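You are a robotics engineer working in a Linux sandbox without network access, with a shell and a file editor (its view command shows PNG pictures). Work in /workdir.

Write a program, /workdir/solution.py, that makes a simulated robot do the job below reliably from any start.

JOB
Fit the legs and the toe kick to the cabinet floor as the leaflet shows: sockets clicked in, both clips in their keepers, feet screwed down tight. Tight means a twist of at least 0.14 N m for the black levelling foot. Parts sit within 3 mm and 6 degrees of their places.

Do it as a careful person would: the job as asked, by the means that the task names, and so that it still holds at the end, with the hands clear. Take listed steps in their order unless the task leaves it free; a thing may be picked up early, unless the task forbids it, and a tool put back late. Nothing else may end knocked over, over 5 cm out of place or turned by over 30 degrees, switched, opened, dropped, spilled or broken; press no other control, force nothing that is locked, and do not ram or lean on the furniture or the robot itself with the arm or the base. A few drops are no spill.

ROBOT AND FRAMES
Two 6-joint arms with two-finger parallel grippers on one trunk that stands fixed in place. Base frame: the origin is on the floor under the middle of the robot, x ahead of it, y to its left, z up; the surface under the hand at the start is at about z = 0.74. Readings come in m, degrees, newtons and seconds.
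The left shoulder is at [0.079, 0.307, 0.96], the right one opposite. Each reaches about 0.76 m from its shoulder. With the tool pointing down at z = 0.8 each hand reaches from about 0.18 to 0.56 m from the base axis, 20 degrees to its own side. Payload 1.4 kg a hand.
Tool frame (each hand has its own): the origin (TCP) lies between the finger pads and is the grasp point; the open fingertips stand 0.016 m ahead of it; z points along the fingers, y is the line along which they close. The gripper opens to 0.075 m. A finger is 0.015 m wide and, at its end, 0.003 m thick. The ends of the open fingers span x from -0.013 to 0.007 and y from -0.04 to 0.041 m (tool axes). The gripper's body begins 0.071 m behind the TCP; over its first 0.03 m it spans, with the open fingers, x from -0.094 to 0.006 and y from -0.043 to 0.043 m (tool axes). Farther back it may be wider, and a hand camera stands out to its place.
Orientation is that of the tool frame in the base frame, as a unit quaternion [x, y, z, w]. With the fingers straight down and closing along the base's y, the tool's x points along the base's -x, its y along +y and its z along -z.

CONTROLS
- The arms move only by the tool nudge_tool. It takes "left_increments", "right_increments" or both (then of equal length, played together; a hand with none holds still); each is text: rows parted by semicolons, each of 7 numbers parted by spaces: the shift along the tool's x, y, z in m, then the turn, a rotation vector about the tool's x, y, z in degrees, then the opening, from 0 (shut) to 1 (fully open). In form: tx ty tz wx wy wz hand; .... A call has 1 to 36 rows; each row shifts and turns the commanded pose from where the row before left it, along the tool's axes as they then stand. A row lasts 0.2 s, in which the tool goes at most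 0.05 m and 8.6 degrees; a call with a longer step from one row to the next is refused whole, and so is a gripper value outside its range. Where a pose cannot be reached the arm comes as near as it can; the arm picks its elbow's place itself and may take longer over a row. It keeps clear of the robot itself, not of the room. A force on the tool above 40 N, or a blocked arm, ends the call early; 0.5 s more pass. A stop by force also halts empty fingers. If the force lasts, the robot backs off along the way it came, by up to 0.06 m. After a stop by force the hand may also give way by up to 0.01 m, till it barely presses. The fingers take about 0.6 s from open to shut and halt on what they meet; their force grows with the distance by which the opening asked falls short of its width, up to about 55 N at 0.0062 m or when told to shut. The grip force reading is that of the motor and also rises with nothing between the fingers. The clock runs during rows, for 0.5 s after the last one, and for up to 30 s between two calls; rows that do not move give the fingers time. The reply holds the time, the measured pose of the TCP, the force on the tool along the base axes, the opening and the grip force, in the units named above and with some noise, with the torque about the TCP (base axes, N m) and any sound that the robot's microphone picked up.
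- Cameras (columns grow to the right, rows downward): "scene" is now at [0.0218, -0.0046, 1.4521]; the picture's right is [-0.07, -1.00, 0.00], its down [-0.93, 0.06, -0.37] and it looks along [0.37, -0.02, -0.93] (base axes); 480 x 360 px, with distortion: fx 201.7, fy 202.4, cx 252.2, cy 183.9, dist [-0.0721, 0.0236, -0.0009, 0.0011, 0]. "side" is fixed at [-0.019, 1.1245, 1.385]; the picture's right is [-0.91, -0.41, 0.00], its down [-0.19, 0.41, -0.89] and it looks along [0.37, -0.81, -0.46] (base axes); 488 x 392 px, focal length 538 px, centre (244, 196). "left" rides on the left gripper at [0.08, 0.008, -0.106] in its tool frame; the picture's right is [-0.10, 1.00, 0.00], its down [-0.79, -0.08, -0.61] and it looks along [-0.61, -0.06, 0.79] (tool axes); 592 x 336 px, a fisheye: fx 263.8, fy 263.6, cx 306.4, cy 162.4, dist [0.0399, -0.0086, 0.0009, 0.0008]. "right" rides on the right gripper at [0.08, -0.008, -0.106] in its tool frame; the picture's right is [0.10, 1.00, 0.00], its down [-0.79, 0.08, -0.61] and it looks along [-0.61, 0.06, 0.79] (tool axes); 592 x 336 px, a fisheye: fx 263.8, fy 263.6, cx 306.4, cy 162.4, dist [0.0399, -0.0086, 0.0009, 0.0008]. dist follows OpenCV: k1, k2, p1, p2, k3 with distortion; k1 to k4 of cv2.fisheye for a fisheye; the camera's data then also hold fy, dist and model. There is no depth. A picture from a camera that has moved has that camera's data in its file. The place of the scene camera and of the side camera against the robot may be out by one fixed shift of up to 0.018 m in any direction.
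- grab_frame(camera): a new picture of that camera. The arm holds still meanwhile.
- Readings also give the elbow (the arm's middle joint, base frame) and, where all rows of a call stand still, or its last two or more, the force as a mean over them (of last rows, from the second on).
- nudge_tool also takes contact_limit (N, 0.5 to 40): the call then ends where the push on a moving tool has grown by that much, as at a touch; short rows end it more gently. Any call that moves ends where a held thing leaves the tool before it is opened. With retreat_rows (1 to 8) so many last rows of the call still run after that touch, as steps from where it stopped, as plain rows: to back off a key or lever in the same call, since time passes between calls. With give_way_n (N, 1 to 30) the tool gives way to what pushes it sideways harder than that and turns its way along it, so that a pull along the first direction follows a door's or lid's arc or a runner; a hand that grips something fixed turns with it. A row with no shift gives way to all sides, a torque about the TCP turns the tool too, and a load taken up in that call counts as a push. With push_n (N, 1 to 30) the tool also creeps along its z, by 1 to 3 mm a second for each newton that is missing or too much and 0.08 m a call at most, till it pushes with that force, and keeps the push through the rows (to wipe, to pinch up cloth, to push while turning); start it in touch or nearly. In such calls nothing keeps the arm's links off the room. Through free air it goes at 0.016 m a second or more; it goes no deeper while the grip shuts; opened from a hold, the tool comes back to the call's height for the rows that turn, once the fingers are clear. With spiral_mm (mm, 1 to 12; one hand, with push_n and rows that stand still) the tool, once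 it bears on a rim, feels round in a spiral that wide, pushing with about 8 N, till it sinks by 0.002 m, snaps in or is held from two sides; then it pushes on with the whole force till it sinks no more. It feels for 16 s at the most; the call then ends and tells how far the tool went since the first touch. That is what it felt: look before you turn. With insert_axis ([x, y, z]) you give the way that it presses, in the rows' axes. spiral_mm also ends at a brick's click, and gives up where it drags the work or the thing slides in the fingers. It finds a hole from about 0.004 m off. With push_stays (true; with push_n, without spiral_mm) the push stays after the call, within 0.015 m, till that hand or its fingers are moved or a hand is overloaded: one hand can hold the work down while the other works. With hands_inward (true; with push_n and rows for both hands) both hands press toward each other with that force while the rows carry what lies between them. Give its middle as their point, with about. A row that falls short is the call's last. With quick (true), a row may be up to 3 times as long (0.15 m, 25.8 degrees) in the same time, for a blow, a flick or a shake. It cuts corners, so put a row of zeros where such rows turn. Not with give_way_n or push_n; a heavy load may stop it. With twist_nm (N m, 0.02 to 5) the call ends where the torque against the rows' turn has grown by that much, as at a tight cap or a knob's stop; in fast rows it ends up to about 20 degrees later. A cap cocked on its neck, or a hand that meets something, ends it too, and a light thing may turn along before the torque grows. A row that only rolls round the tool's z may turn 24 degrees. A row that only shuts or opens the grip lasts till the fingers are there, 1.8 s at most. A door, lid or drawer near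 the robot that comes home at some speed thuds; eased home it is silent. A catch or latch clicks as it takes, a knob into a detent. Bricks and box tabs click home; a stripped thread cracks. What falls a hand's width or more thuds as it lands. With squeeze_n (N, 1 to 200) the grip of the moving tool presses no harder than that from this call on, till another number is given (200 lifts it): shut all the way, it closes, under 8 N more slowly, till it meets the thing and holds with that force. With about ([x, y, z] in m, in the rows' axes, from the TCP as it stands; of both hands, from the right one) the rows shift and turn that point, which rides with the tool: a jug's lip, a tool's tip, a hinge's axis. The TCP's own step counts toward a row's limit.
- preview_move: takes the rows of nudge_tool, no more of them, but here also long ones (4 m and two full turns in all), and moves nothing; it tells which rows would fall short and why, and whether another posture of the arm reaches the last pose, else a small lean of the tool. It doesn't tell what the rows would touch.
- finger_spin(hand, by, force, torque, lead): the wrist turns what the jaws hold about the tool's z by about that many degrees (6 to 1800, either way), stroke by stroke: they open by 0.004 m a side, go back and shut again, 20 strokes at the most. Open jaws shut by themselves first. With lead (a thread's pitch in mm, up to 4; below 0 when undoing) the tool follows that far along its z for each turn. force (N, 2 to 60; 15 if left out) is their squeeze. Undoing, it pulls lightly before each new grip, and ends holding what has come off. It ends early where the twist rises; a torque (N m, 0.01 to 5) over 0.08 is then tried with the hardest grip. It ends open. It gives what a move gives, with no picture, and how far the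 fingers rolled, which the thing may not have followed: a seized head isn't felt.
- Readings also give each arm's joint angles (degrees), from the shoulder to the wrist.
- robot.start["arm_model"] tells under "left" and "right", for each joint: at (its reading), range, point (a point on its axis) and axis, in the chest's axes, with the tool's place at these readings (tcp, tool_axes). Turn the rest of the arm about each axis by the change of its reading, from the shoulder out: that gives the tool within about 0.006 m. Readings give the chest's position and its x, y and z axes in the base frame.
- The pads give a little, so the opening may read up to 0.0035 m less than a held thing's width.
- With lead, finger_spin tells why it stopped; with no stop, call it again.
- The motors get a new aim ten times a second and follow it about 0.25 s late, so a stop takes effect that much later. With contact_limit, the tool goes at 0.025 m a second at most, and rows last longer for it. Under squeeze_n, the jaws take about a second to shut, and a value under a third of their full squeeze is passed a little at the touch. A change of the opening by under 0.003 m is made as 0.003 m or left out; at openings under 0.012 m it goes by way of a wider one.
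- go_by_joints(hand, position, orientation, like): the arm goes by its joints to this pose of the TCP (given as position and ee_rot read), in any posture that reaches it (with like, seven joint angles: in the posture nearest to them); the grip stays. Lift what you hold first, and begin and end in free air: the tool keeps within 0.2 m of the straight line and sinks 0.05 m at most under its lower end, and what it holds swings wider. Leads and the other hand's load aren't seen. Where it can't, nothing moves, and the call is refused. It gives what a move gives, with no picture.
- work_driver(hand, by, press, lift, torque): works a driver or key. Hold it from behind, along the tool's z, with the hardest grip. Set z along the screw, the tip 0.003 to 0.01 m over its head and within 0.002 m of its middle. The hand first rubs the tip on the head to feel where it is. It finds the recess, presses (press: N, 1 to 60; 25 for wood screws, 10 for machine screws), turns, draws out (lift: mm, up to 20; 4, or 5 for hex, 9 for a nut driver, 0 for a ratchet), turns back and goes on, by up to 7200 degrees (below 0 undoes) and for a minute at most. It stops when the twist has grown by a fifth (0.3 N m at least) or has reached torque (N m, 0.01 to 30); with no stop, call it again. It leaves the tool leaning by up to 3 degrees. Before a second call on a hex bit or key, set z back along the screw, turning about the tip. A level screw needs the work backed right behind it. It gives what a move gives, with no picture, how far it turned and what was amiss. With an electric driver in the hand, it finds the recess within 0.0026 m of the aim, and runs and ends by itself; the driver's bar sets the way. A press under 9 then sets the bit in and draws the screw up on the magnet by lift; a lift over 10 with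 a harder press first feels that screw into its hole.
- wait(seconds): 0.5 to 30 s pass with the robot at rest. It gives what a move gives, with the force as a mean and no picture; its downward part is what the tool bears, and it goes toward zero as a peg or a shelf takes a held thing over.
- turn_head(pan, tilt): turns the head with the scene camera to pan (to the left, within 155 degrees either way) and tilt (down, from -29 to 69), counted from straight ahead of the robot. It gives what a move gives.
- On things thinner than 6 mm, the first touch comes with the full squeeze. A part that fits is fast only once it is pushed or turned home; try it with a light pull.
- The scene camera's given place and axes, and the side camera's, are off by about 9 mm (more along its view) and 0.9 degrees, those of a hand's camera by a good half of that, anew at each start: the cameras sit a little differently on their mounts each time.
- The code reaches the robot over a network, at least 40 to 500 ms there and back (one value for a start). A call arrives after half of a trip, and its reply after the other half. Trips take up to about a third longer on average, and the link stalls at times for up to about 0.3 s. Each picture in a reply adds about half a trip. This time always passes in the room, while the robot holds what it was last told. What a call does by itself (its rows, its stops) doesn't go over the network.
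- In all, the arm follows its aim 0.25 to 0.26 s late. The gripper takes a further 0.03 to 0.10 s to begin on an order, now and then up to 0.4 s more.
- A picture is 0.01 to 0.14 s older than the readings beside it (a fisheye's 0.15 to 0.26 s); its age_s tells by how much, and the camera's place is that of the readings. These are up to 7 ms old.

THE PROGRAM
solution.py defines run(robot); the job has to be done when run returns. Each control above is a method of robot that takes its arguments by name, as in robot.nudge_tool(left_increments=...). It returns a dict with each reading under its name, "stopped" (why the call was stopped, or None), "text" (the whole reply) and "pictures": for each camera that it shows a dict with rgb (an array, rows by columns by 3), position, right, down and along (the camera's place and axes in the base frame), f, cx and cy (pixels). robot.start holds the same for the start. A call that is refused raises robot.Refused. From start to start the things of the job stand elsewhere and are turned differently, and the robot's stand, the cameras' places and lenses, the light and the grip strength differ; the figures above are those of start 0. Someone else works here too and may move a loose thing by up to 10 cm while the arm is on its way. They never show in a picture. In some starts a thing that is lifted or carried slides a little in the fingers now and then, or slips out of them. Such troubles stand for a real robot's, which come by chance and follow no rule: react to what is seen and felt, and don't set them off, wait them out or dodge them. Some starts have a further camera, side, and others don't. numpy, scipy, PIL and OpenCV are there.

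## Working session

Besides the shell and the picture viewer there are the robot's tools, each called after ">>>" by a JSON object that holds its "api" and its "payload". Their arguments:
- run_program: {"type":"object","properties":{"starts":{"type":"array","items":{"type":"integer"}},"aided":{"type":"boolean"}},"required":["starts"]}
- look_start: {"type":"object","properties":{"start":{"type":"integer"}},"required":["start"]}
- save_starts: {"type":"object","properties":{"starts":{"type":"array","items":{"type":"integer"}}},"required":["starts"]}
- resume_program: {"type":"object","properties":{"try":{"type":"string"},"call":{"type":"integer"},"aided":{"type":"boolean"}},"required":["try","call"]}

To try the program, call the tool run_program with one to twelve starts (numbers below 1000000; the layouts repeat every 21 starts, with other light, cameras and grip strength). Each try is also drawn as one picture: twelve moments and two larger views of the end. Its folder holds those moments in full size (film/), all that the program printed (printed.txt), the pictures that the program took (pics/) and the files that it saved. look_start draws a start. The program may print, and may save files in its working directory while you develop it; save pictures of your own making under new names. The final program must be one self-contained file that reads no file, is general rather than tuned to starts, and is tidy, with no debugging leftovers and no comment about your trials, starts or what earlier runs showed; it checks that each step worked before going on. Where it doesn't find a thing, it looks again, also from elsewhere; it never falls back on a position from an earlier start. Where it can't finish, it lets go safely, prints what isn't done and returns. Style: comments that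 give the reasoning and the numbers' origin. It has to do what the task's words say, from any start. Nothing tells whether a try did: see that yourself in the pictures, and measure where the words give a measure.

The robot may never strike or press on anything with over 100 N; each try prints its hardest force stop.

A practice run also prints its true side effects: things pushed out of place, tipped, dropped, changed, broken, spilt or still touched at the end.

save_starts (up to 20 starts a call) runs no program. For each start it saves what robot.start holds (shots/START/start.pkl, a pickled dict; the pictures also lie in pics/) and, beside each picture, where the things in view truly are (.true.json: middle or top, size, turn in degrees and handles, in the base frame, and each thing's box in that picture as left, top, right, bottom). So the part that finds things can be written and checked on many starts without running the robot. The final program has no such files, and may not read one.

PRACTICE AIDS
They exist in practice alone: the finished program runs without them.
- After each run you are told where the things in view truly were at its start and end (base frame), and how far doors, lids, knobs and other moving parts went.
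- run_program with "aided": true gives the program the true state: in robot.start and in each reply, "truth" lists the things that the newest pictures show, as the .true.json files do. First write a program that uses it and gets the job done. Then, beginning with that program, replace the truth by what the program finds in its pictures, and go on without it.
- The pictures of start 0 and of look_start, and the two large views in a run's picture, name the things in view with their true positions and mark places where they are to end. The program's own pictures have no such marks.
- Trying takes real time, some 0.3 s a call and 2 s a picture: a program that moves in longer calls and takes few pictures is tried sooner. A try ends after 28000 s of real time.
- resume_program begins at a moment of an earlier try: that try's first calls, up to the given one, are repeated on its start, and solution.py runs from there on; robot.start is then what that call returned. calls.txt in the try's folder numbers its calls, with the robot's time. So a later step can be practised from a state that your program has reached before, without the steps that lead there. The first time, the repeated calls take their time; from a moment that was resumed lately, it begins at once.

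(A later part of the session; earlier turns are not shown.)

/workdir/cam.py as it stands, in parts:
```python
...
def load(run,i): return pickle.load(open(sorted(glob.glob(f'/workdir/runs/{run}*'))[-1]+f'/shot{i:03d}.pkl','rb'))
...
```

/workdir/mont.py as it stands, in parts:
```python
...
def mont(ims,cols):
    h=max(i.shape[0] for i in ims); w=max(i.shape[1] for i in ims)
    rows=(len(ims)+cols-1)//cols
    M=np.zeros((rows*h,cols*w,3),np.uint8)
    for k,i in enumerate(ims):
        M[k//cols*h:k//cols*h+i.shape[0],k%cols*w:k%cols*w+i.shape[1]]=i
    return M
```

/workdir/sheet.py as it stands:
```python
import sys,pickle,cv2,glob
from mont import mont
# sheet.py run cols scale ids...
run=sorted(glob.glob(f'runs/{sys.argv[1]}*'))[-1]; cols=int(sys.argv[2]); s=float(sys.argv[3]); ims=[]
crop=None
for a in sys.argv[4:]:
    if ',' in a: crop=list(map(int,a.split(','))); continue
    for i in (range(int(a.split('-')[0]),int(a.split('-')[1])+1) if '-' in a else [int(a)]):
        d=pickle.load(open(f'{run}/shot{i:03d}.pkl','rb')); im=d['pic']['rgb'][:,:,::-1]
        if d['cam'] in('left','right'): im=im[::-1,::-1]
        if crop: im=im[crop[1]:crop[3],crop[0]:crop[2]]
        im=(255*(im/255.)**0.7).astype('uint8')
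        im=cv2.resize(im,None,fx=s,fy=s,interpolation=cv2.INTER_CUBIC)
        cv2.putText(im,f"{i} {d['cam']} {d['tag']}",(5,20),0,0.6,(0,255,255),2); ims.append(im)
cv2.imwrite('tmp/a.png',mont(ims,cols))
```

```bash
cd /workdir && ls runs runs/007_start0 | head -80; cat t2.py t3.py t4.py solution.py mont.py up.py; python3 -c "
import json;d=json.load(open('shots/0/pics/000_scene.true.json'));print(json.dumps(d)[:3500])"; ls shots/0 shots/0/pics
```

```text
runs:
003_start0
004_start0
005_start0
006_start3
007_start0
007_start14
007_start3

runs/007_start0:
calls.txt
film
film.png
pics
printed.txt
shot000.pkl
shot001.pkl
shot002.pkl
shot003.pkl
shot004.pkl
shot005.pkl
shot006.pkl
shot007.pkl
shot008.pkl
shot009.pkl
shot010.pkl
shot011.pkl
shot012.pkl
shot013.pkl
shot014.pkl
shot015.pkl
shot016.pkl
shot017.pkl
shot018.pkl
shot019.pkl
shot020.pkl
shot021.pkl
shot022.pkl
shot023.pkl
shot024.pkl
shot025.pkl
shot026.pkl
shot027.pkl
shot028.pkl
shot029.pkl
shot030.pkl
shot031.pkl
shot032.pkl
shot033.pkl
shot034.pkl
shot035.pkl
shot036.pkl
shot037.pkl
shot038.pkl
shot039.pkl
shot040.pkl
shot041.pkl
shot042.pkl
shot043.pkl
shot044.pkl
solution.py
from shapes import *
from cam import load
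from dev import pose
from mont import mont
import time,pickle
np.set_printoptions(precision=2,suppress=True,linewidth=200)
PAN={3:T(Rz(-90),[0.46,0.04,0.758]),0:T(Rz(-95),[0.513,-0.071,0.758]),14:T(Rz(85),[0.525,0.102,0.758])}
sh=panel_shape(); out=[]; ims=[]; t0=time.time()
for st in PAN:
  for i in range(1,45):
    d=load(f'007_start{st}',i); v=View(d['pic']); CT=inv(v.M)@pose(d['read'],d['cam'])
    B=hand_bodies(CT,0.075); X0=inv(v.M)@PAN[st]
    best=None
    for seed in range(2):
        r=fit(v,sh,X0,moved(sigma(8,3),X0),B,X0@T(p=[0,0,-0.018]),seed=seed,rounds=4,clear=10)
        if r and (best is None or r['support']>best['support']): best=r
    r=best
    if r is None: continue
    Mt=PAN[st]@inv(r['X']); e=untwist(inv(v.M)@Mt)
    out.append((st,i,r,Mt)); 
    if i%6==0: print(st,i,'q %.2f'%r['quality'],int(r['support']),e[:3]*1000,np.degrees(e[3:]),'rms',np.sqrt((r['w']*r['res']**2).sum()/r['w'].sum()).round(2))
    if i in(6,30): ims.append(draw(v,[r['ol']],1.55))
print(time.time()-t0, np.sort([o[2]['quality'] for o in out]))
cv2.imwrite('tmp/a.png',mont(ims,2)); pickle.dump(out,open('tmp/cal.pkl','wb'))
from shapes import *
from cam import load,ortho
from dev import *
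from scipy.optimize import least_squares
np.set_printoptions(precision=2,suppress=True,linewidth=200)
out=pickle.load(open('tmp/cal.pkl','rb'))
PAN={3:T(Rz(-90),[0.46,0.04,0.758]),0:T(Rz(-95),[0.513,-0.071,0.758]),14:T(Rz(85),[0.525,0.102,0.758])}
O=[]
for st,i,r,Mt in out:
    if st==3: O.append(ortho(Cam(load(f'007_start{st}',i)['pic']),PAN[st],-0.2,0.2,-0.13,0.13,0.0005,Mt)[:,:,0])
O=np.array(O,float); O[O<45]=np.nan
m=np.nanmean(O[:,:,150:650],axis=(0,2)); ys=130-0.5*np.arange(len(m)); print([(ys[k],round(m[k])) for k in range(430,490,1)])
O=np.nan_to_num(O); med=np.percentile(O,70,axis=0)
for x in(-155,-105,105,155):
    for y in(80,-45):
        c,r=int((x+200)*2),int((130-y)*2); p=med[r-20:r+21,c-20:c+21]; w=np.clip((np.median(p)-p)/(np.median(p)-p[16:25,16:25].mean()),0,1); w[w<0.25]=0
        X,Y=np.meshgrid(np.arange(-20,21)/2,-np.arange(-20,21)/2); print((x,y),round((w*X).sum()/w.sum(),2),round((w*Y).sum()/w.sum(),2),'r',round(np.sqrt(w.sum()/4/np.pi),2),end='; ')
print()
def jac(h,q):
    M=fk(h,q); J=np.zeros((6,7))
    for k in (0,1,3,4,5,6):
        d=np.zeros(7); d[k]=0.01; N=fk(h,q+d); J[:,k]=np.r_[N[:3,3]-M[:3,3],logr(N[:3,:3]@M[:3,:3].T)]/np.radians(0.01)
    return J
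IDX=[0,1,3,4,5,6]
for st in PAN:
  for h in SIDE:
    D=[]
    for s,i,r,Mt in out:
        d=load(f'007_start{st}',i)
        if s==st and d['cam']==h:
            v=Cam(d['pic']); q=np.array(d['read'][h+'_joint angles']); P=pose(d['read'],h); D.append((q,P,v.M,r))
    mounts=np.array([untwist(inv(inv(D[0][1])@D[0][2])@inv(P)@M) for q,P,M,r in D]); 
    fke=np.array([untwist(inv(fk(h,q))@P) for q,P,M,r in D])
    if h=='left' and st==3: print('mount spread',mounts.std(0)*1000,'fk vs read',fke.mean(0)*1000,fke.std(0)*1000)
    def pred(x,q,P,M):
        dq=np.zeros(7); dq[IDX]=x[:6]; a=np.radians([q[1],q[1]+q[3]-A2,180-q[1]-q[3]-q[4]])
        g3=0.25*np.sin(a[1])+0.08*np.sin(a[2]); 
        dq[1]+=x[15]*(0.264*np.sin(a[0])*1.6+g3)*2; dq[3]+=x[16]*g3*4; dq[4]+=x[17]*np.sin(a[2])
        return fk(h,q+dq)@inv(fk(h,q))@M@twist(x[6:12]/1000)
    def res(x,full=False):
        PP=PAN[st]@twist(np.r_[x[12:14]/1000,0,0,0,x[14]/57.3]); R=[];E=[]
        for q,P,M,r in D:
            e=untwist(inv(r['X'])@inv(pred(x,q,P,M))@PP); C=np.linalg.inv(r['info']*4)+moved(sigma(0.3,0.1),r['X'])
            R.append(np.linalg.solve(np.linalg.cholesky(C),e))
            tcp=inv(M)@P; e2=untwist(inv(pred(x,q,P,M)@tcp)@PP@inv(r['X'])@tcp); E.append(np.r_[e2[:3]*1000,np.degrees(e2[3:])])
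        if full: return np.array(E)
        return np.r_[np.concatenate(R),x[:6]/3,x[6:9]/5,x[9:12]/10,x[12:15]/0.3,x[15:]/sag]
    for sag in (1e-4,3):
        x=least_squares(res,np.zeros(18),loss='soft_l1').x; E=res(x,True)
        print(st,h,'off',x[:6],'mount',x[6:9],np.degrees(x[9:12]/1000),'sag',x[15:],'resid',E.std(0))
from shapes import *
from cam import load,ortho
from dev import *
from scipy.optimize import least_squares
import re
np.set_printoptions(precision=2,suppress=True,linewidth=200)
out=pickle.load(open('tmp/cal.pkl','rb'))
PAN={3:T(Rz(-90),[0.46,0.04,0.758]),0:T(Rz(-95),[0.513,-0.071,0.758]),14:T(Rz(85),[0.525,0.102,0.758])}
for st in PAN:
  for h in SIDE:
    D=[]; qp=None
    for s,i,r,Mt in out:
        d=load(f'007_start{st}',i)
        if s==st and d['cam']==h:
            v=Cam(d['pic']); q=np.array(d['read'][h+'_joint angles']); P=pose(d['read'],h)
            if qp is not None and np.abs(r['z']).max()<3: D.append((q,P,v.M,r,np.sign(q-qp)))
            qp=q
    def pred(x,q,P,M,sg):
        dq=np.zeros(7); dq[IDX]=x[:6]; a=np.radians([q[1],q[1]+q[3]-A2,180-q[1]-q[3]-q[4]])
        g3=0.25*np.sin(a[1])+0.08*np.sin(a[2]); 
        dq[1]+=x[15]*(0.264*np.sin(a[0])*1.6+g3)*2; dq[3]+=x[16]*g3*4; dq[4]+=x[17]*np.sin(a[2])
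        dq[IDX]+=x[18:24]*sg[IDX]
        dq[4]+=x[24]*np.tanh((np.degrees(a[2])-0)/3); dq[5]+=x[25]*np.tanh((q[5]-90)/3)+x[26]*np.sin(np.radians(q[5]-90))
        return fk(h,q+dq)@inv(fk(h,q))@M@twist(x[6:12]/1000)
    def res(x,full=False):
        PP=PAN[st]@twist(np.r_[x[12:14]/1000,0,0,0,x[14]/57.3]); R=[];E=[]
        for q,P,M,r,sg in D:
            e=untwist(inv(r['X'])@inv(pred(x,q,P,M,sg))@PP); C=np.linalg.inv(r['info']*4)+moved(sigma(0.2,0.05),r['X'])
            R.append(np.linalg.solve(np.linalg.cholesky(C),e))
            tcp=inv(M)@P; e2=untwist(inv(pred(x,q,P,M,sg)@tcp)@PP@inv(r['X'])@tcp); E.append(np.r_[e2[:3]*1000,np.degrees(e2[3:])])
        if full: return np.array(E)
        return np.r_[np.concatenate(R),x[:6]/3,x[6:9]/5,x[9:12]/10,x[12:15]/0.3,x[15:18]/sag,x[18:24]/bl,x[24:]/gb]
    for sag,bl,gb in ((1e-4,1e-4,1e-4),(2,1,1)):
        o=least_squares(res,np.zeros(27),loss='soft_l1'); x=o.x; E=res(x,True)
        print(st,h,len(D),'cost %.0f'%o.cost,'off',x[:6],'sag',x[15:18],'play',x[18:24],x[24:],'mad',1.5*np.median(np.abs(E),0))
# stiffness
rows=[]
for f in ('runs/007_start3/printed.txt','runs/006_start3/printed.txt'):
  for l in open(f):
    m=re.search(r'(left|right) t \S+ at (\[.*?\]) err \[(.*?)\] \[(.*?)\] F (\[.*?\]) M (\[.*?\]) w .* q (\[.*?\])',l)
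    if m:
        h=m[1]; e=np.r_[np.array(m[3].split(),float)/1000,np.radians(np.array(m[4].split(),float))]; W=np.r_[eval(m[5]),eval(m[6])]; q=np.array(eval(m[7]))
        M=fk(h,q); C=T(rotv(-e[3:])@M[:3,:3],M[:3,3]-e[:3]); qc=ik(h,C)
        if qc is not None: rows.append((np.radians(q-qc)[IDX],jac(h,q).T@W))
dq=np.array([r[0] for r in rows]); tau=np.array([r[1] for r in rows])
k=(dq*tau).sum(0)/(dq*dq).sum(0); print('K',k,'resid',(tau-dq*k).std(0),'deadband deg',np.degrees(np.median(np.abs(dq),0)))
import sys; sys.path.insert(0,'/workdir')
from dev import *
def run(robot):
    b=Bot(robot)
    def tr(name):
        print('   TRUTH',[t for t in b.truth if name in t['name']])
    rng=np.random.default_rng(int(abs(b.r['left_position'][0])*1e4))
    b.goj('left',T(ori(30,0),[0.25,0.5,0.98])); b.goj('right',T(ori(-30,0),[0.25,-0.5,0.98]))
    robot.turn_head(pan=0,tilt=60); b.shot('scene','survey')
    P=np.array([t for t in b.truth if 'panel' in t['name']][0]['centre'])
    for h in ('left','right'):
        s=SIDE[h]; n=0
        while n<22:
            yaw=-s*rng.uniform(-30,130); pitch=rng.uniform(-5,35); roll=rng.uniform(-15,15)
            R=ori(yaw,pitch,roll); d=R@np.array([-0.45,0,0.89]); z=rng.uniform(0.89,0.98)
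            aim=P+[rng.uniform(-0.08,0.03),rng.uniform(-0.1,0.1),0]
            c=aim-d*(z+0.08-0.758)/-d[2]; p=c-R@[0.08,0,-0.106]
            M=T(R,p); q=ik(h,M)
            if not ok(q) or q[3]<25 or p[2]<0.88 or p[0]<0.25 or p[0]>P[0]+0.08 or s*p[1]<-0.05: continue
            b.goj(h,M,still=2); b.shot(h,'cal'); n+=1
        b.goj(h,T(ori(30*s,0),[0.25,0.5*s,0.98]))
    if abs(P[0]-0.46)<0.002:
        h='right'
        b.goj(h,T(ori(45,0),[0.42,-0.05,0.85]),g=0,still=2)
        for z in (0.79,0.78,0.775,0.77,0.765,0.76,0.755,0.75): b.go(h,T(ori(45,0),[0.42,-0.05,z]),step=0.005,still=3)
        for y in (-0.03,0.0,0.03): b.go(h,T(ori(45,0),[0.42,y,0.75]),step=0.01,still=3); b.shot('scene'); tr('panel')
        b.go(h,T(ori(45,0),[0.42,0.03,0.88]))
        b.goj(h,T(ori(45,0),[0.46,-0.168,0.85]),still=2)
        b.go(h,T(ori(45,0),[0.46,-0.168,0.762]),step=0.01,still=2)
        for y in (-0.15,-0.13,-0.11,-0.09,-0.07): b.go(h,T(ori(45,0),[0.46,y,0.762]),step=0.005,still=2)
        b.go(h,T(ori(45,0),[0.46,-0.1,0.88])); b.shot('scene'); tr('panel')
import cv2,numpy as np,sys
def mont(ims,cols):
    h=max(i.shape[0] for i in ims); w=max(i.shape[1] for i in ims)
    rows=(len(ims)+cols-1)//cols
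    M=np.zeros((rows*h,cols*w,3),np.uint8)
    for k,i in enumerate(ims):
        M[k//cols*h:k//cols*h+i.shape[0],k%cols*w:k%cols*w+i.shape[1]]=i
    return M
import sys,cv2
# up.py in out scale [x0 y0 x1 y1]
im=cv2.imread(sys.argv[1]); s=float(sys.argv[3])
if len(sys.argv)>4:
    x0,y0,x1,y1=map(int,sys.argv[4:8]); im=im[y0:y1,x0:x1]
cv2.imwrite(sys.argv[2],cv2.resize(im,None,fx=s,fy=s,interpolation=cv2.INTER_CUBIC))
{"time_s": 0.0, "things": [{"name": "cabinet floor panel", "centre": [0.513, -0.071, 0.749], "size": [0.38, 0.24, 0.018], "yaw": -95.0, "tilt": 0, "foot_top_z": [0.74, 0.758], "box": [214, 112, 313, 165]}, {"name": "grey cabinet leg", "centre": [0.465, 0.269, 0.779], "size": [0.032, 0.032, 0.078], "yaw": -39.0, "tilt": 0, "foot_top_z": [0.74, 0.818], "box": [168, 139, 183, 156]}, {"name": "grey cabinet leg", "centre": [0.299, 0.234, 0.779], "size": [0.032, 0.032, 0.078], "yaw": -51.0, "tilt": 0, "foot_top_z": [0.74, 0.818], "box": [174, 179, 190, 195]}, {"name": "grey cabinet leg", "centre": [0.421, -0.478, 0.779], "size": [0.032, 0.032, 0.078], "yaw": -125.0, "tilt": 0, "foot_top_z": [0.74, 0.818], "box": [361, 138, 379, 156]}, {"name": "grey cabinet leg", "centre": [0.5, -0.436, 0.779], "size": [0.032, 0.032, 0.078], "yaw": -87.0, "tilt": 0, "foot_top_z": [0.74, 0.818], "box": [347, 127, 361, 139]}, {"name": "blue toe kick clip", "centre": [0.622, 0.221, 0.75], "size": [0.042, 0.064, 0.02], "yaw": 58.0, "tilt": 0, "foot_top_z": [0.74, 0.76], "box": [186, 112, 200, 127]}, {"name": "blue toe kick clip", "centre": [0.68, -0.411, 0.75], "size": [0.042, 0.064, 0.02], "yaw": 116.0, "tilt": 0, "foot_top_z": [0.74, 0.76], "box": [328, 95, 336, 108]}, {"name": "brown toe kick board", "centre": [0.307, -0.008, 0.782], "size": [0.38, 0.028, 0.085], "yaw": -93.0, "tilt":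 0, "foot_top_z": [0.74, 0.825], "box": [194, 175, 307, 190]}, {"name": "black leg socket", "centre": [0.352, -0.387, 0.756], "size": [0.07, 0.044, 0.033], "yaw": -14.0, "tilt": 31, "foot_top_z": [0.731, 0.781], "box": [344, 157, 356, 178]}, {"name": "black levelling foot", "centre": [0.396, 0.426, 0.755], "size": [0.048, 0.048, 0.031], "yaw": -164.0, "tilt": 0, "foot_top_z": [0.74, 0.771], "box": [129, 163, 144, 175]}, {"name": "black leg socket", "centre": [0.48, -0.335, 0.759], "size": [0.07, 0.044, 0.033], "yaw": -90.0, "tilt": 0, "foot_top_z": [0.743, 0.776], "box": [319, 132, 337, 145]}, {"name": "black levelling foot", "centre": [0.53, 0.19, 0.755], "size": [0.048, 0.048, 0.031], "yaw": 26.0, "tilt": 0, "foot_top_z": [0.74, 0.771], "box": [192, 130, 205, 141]}, {"name": "black leg socket", "centre": [0.52, -0.519, 0.756], "size": [0.07, 0.044, 0.033], "yaw": -37.0, "tilt": 0, "foot_top_z": [0.74, 0.773]}, {"name": "black levelling foot", "centre": [0.507, 0.416, 0.755], "size": [0.048, 0.048, 0.031], "yaw": 15.0, "tilt": 0, "foot_top_z": [0.74, 0.771], "box": [136, 138, 150, 151]}, {"name": "black leg socket", "centre": [0.785, -0.345, 0.756], "size": [0.07, 0.044, 0.033], "yaw": 161.0, "tilt": 0, "foot_top_z": [0.74, 0.773], "box": [311, 78, 323, 92]}, {"name": "black levelling foot", "centre": [0.698, 0.061, 0.755], "size": [0.048, 0.048, 0.031], "yaw": 177.0, "tilt": 0, "foot_top_z": [0.74, 0.771], "box": [224, 96, 235, 108]}]}
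shots/0:
pics
start.pkl

shots/0/pics:
000_left.json
000_left.png
000_left.true.json
000_right.json
000_right.png
000_right.true.json
000_scene.json
000_scene.png
000_scene.true.json
000_side.json
000_side.png
000_side.true.json
```

View /workdir/start0/pics/000_scene.png

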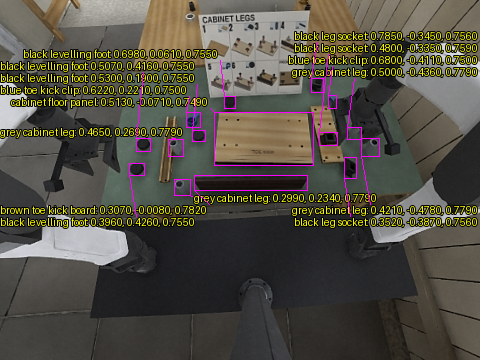

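View /workdir/start0/pics/000_side.png

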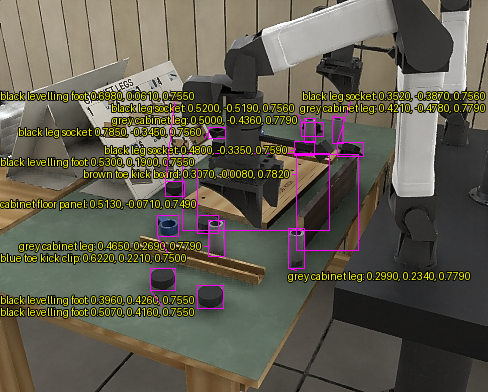

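```bash
cd /workdir && python3 sheet.py 006_start3 3 1.0 0 1 2 5 6 7 10 11 12 15 16 17 && cp tmp/a.png tmp/b.png && python3 sheet.py 006_start3 2 1.4 20 21 22 23 24 25; cat runs/006_start3/solution.py
```

```text
import sys; sys.path.insert(0,'/workdir')
from dev import *
def at(R,P,tool): return T(R,np.array(P)-R@np.array(tool))
def run(robot):
    b=Bot(robot)
    def tr(name,near):
        c=[t for t in b.truth if name in t['name']]
        if c:
            t=min(c,key=lambda t:np.linalg.norm(np.array(t['centre'])-near)); print('   TRUTH',t)
    def pick(h,name,P,R,back=True):
        P=np.array(P)
        b.goj(h,T(R,P+[0,0,0.12]),g=1,still=2);b.shot(h,name+' over')
        b.go(h,T(R,P+[0,0,0.04]),step=0.015,still=2); b.shot(h,name+' near')
        b.go(h,T(R,P),step=0.015,still=2); b.shot(h,name+' at')
        b.grip(h,0,5)
        b.go(h,T(R,P+[0,0,0.15]),step=0.02,still=2); b.shot(h,name+' up'); tr(name,P)
        b.goj(h,T(ori(-30*SIDE[h],20),[0.5,0,0.82]),still=2); b.shot(h,name+' panel'); tr(name,[0.5,0,0.82])
        b.goj(h,T(R,P+[0,0,0.15])); b.go(h,T(R,P+[0,0,0.002]),step=0.01); b.grip(h,1); b.go(h,T(R,P+[0,0,0.15]),step=0.02)
        b.goj(h,T(ori(0),[0.3,0.35*SIDE[h],0.96]))
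    # start 3
    pick('right','socket',[0.59,-0.235,0.768],ori(0,40,0))
    pick('left','leg',[0.554,0.307,0.79],ori(0,45,0))
    pick('left','foot',[0.62,0.5,0.763],ori(20,42,0))
    pick('left','clip',[0.64,0.358,0.753],ori(10,38,0))
    b.goj('right',T(ori(15,0),[0.27,-0.09,0.93]),still=2); b.shot('right','board')
    b.go('right',T(ori(0,5),[0.26,-0.09,0.85]),still=2); b.shot('right','board')
    b.go('right',T(ori(0,-20),[0.25,-0.09,0.86]),still=2); b.shot('right','board')
    b.go('right',T(ori(60,0),[0.25,-0.13,0.86]),still=2); b.shot('right','board')
    b.goj('right',T(ori(0),[0.3,-0.3,0.95]),still=2)
    for i,(p,R) in enumerate([([0.6,-0.08,0.93],ori(20,45)),([0.66,-0.08,0.89],ori(15,50)),([0.66,0.0,0.89],ori(25,55))]):
        b.goj('right',T(R,p),still=2); b.shot('right','leaflet')
```

View /workdir/tmp/b.png

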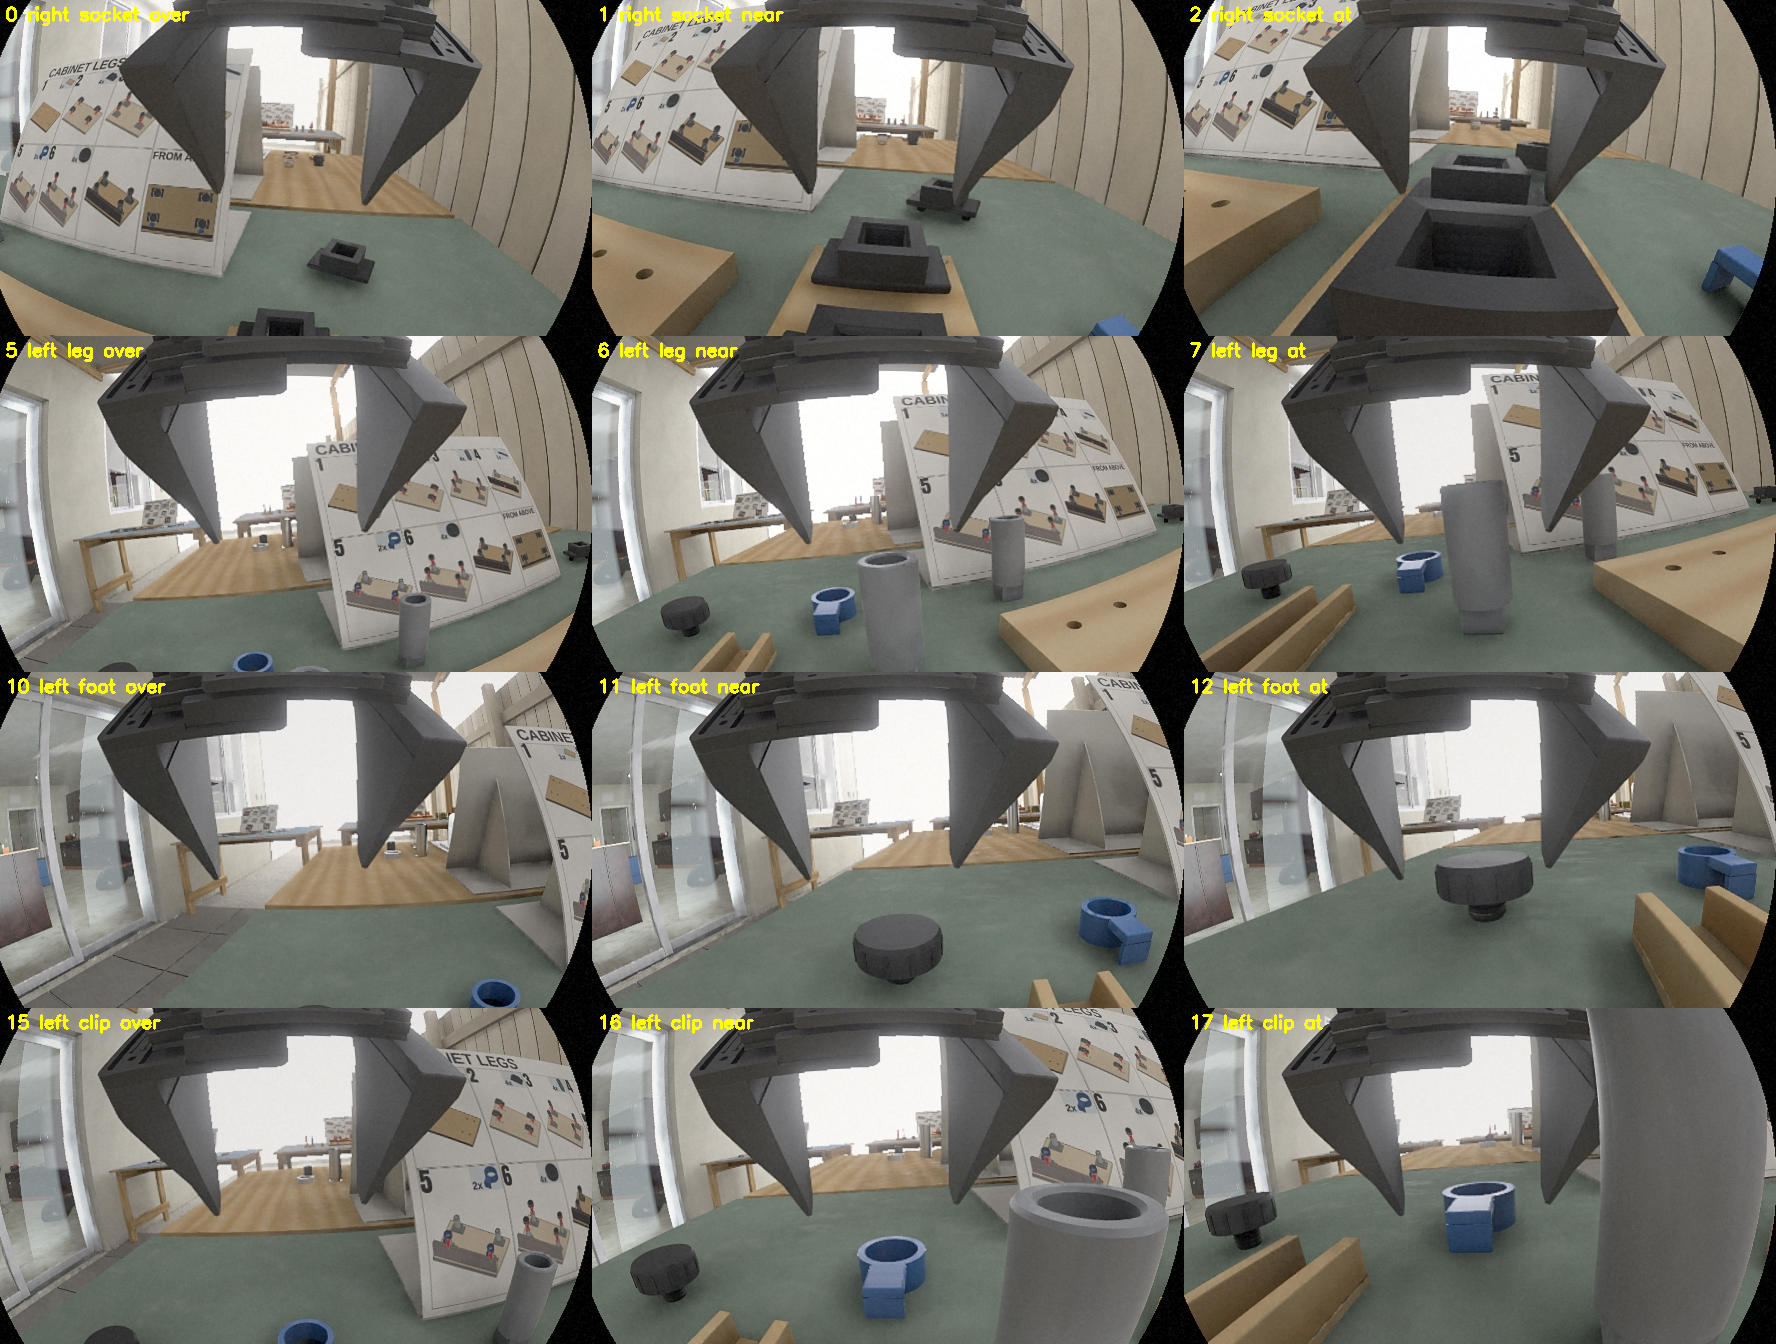

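View /workdir/tmp/a.png

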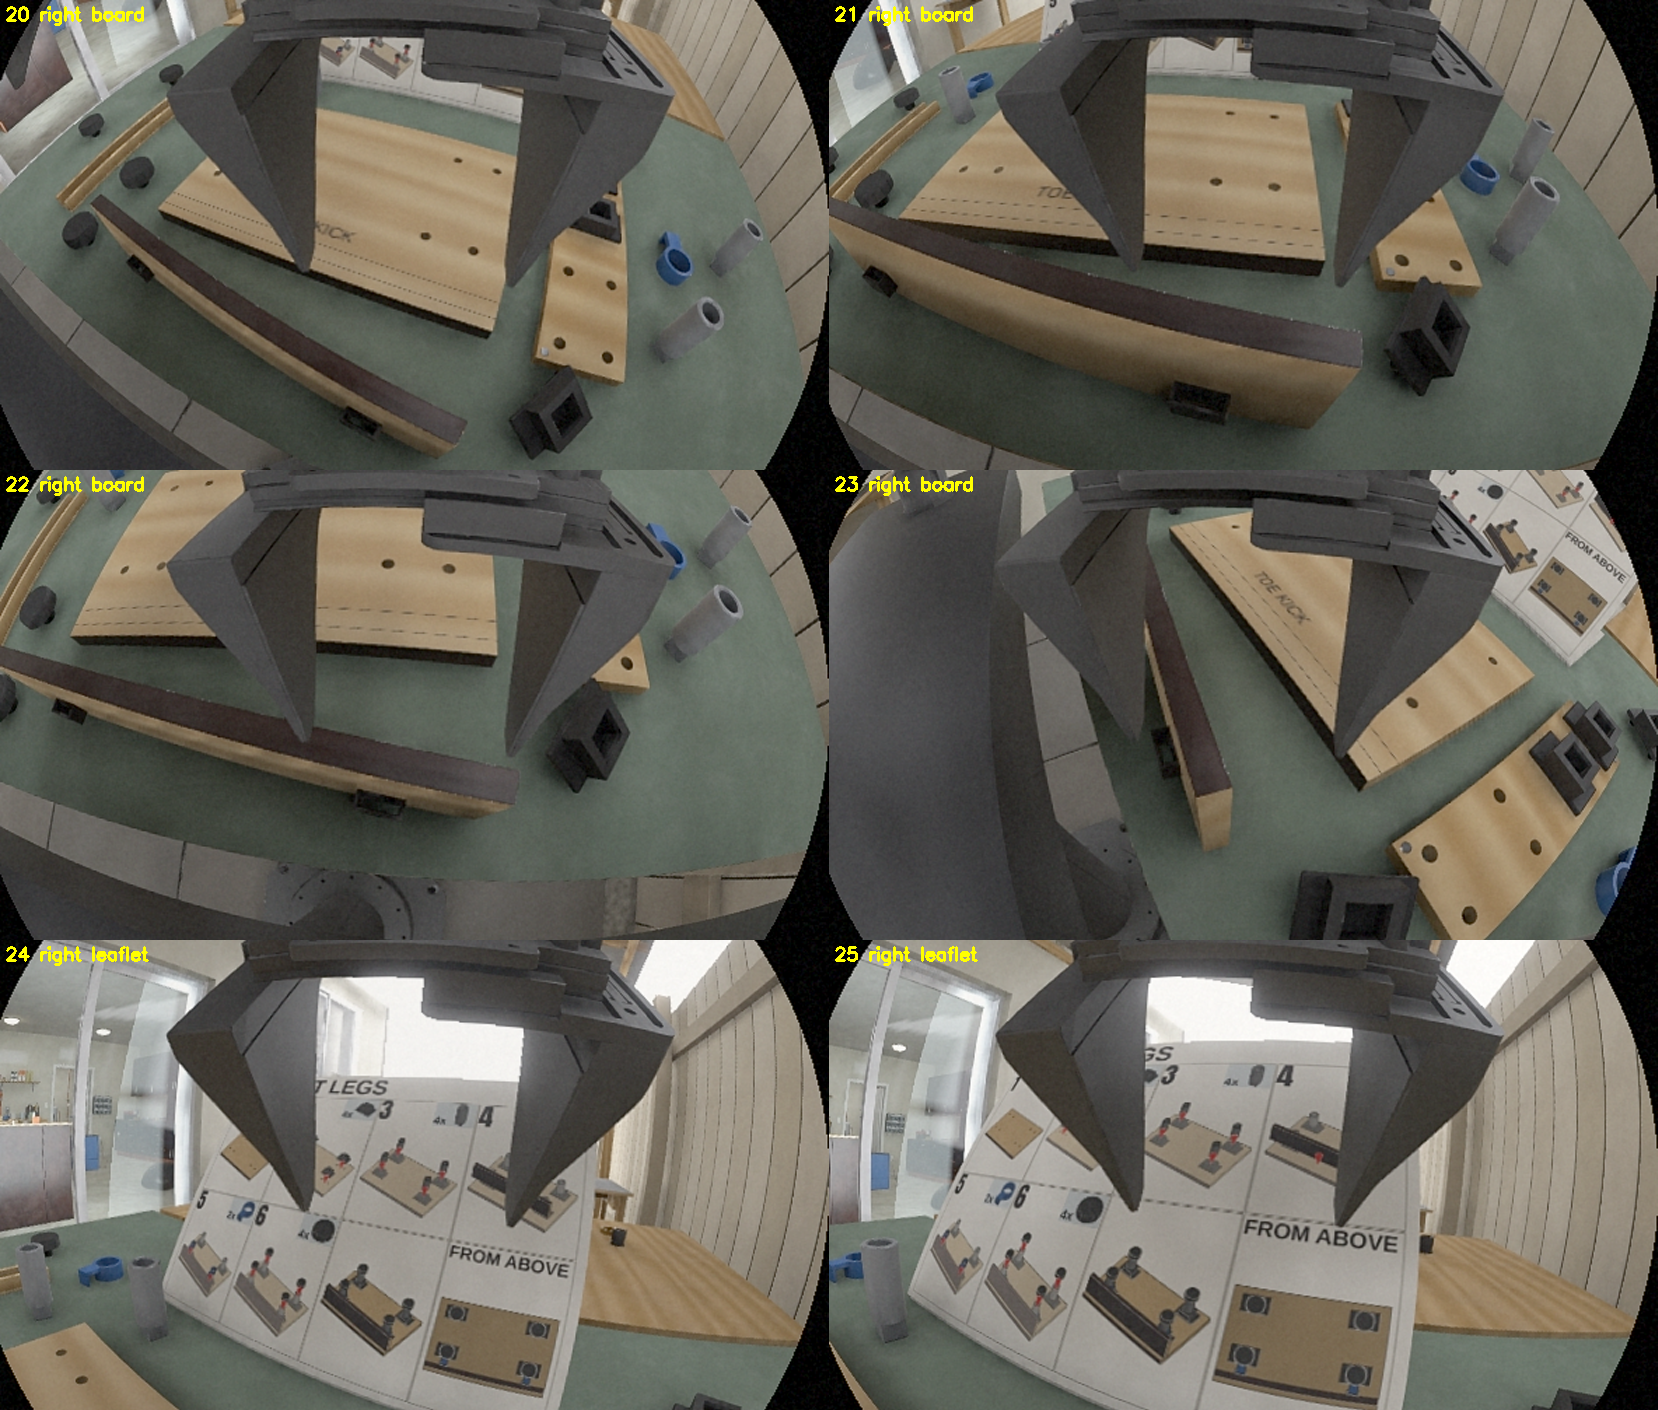

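```bash
cd /workdir && cat > z.py <<'E'
import sys,cv2,numpy as np
from cam import load
from mont import mont
# z.py cols scale gamma  run:id:x0,y0,x1,y1 ...
cols=int(sys.argv[1]); s=float(sys.argv[2]); g=float(sys.argv[3]); ims=[]
for a in sys.argv[4:]:
    run,i,c=a.split(':'); c=list(map(int,c.split(','))); d=load(run,int(i)); im=d['pic']['rgb'][:,:,::-1]
    if d['cam'] in('left','right'): im=im[::-1,::-1]
    im=im[c[1]:c[3],c[0]:c[2]]; im=np.clip(330*(im/255.)**g,0,255).astype('uint8')
    im=cv2.resize(im,None,fx=s,fy=s,interpolation=cv2.INTER_CUBIC); cv2.putText(im,a,(5,15),0,0.45,(0,255,255),1); ims.append(im)
cv2.imwrite('tmp/a.png',mont(ims,cols))
E
python3 z.py 3 3.2 0.6 006_start3:3:200,130,380,280 006_start3:4:200,130,380,280 006_start3:1:200,170,380,320 006_start3:8:200,140,380,320 006_start3:13:200,130,380,280 006_start3:18:200,130,380,280 006_start3:6:220,190,440,336 006_start3:21:220,230,460,320 006_start3:11:230,210,410,330; grep -h TRUTH runs/006_start3/printed.txt | cut -c1-150
```

```text
   TRUTH {'name': 'black leg socket', 'centre': [0.51, -0.235, 0.759], 'size': [0.07, 0.044, 0.033], 'yaw': -90.0, 'tilt': 0, 'foot_top_z': [0.743, 0.
   TRUTH {'name': 'black leg socket', 'centre': [0.501, -0.001, 0.811], 'size': [0.07, 0.044, 0.033], 'yaw': -60.0, 'tilt': 19, 'foot_top_z': [0.788, 
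   TRUTH {'name': 'grey cabinet leg', 'centre': [0.557, 0.308, 0.925], 'size': [0.032, 0.032, 0.078], 'yaw': 77.0, 'tilt': 1, 'foot_top_z': [0.886, 0.
   TRUTH {'name': 'grey cabinet leg', 'centre': [0.493, -0.008, 0.799], 'size': [0.032, 0.032, 0.078], 'yaw': 47.0, 'tilt': 24, 'foot_top_z': [0.756, 
   TRUTH {'name': 'black levelling foot', 'centre': [0.619, 0.503, 0.897], 'size': [0.048, 0.048, 0.031], 'yaw': 180.0, 'tilt': 1, 'foot_top_z': [0.88
   TRUTH {'name': 'black levelling foot', 'centre': [0.495, -0.008, 0.804], 'size': [0.048, 0.048, 0.031], 'yaw': 128.0, 'tilt': 21, 'foot_top_z': [0.
   TRUTH {'name': 'blue toe kick clip', 'centre': [0.657, 0.361, 0.892], 'size': [0.042, 0.064, 0.02], 'yaw': -79.0, 'tilt': 0, 'foot_top_z': [0.882, 
   TRUTH {'name': 'blue toe kick clip', 'centre': [0.513, -0.016, 0.803], 'size': [0.042, 0.064, 0.02], 'yaw': -119.0, 'tilt': 18, 'foot_top_z': [0.78
```

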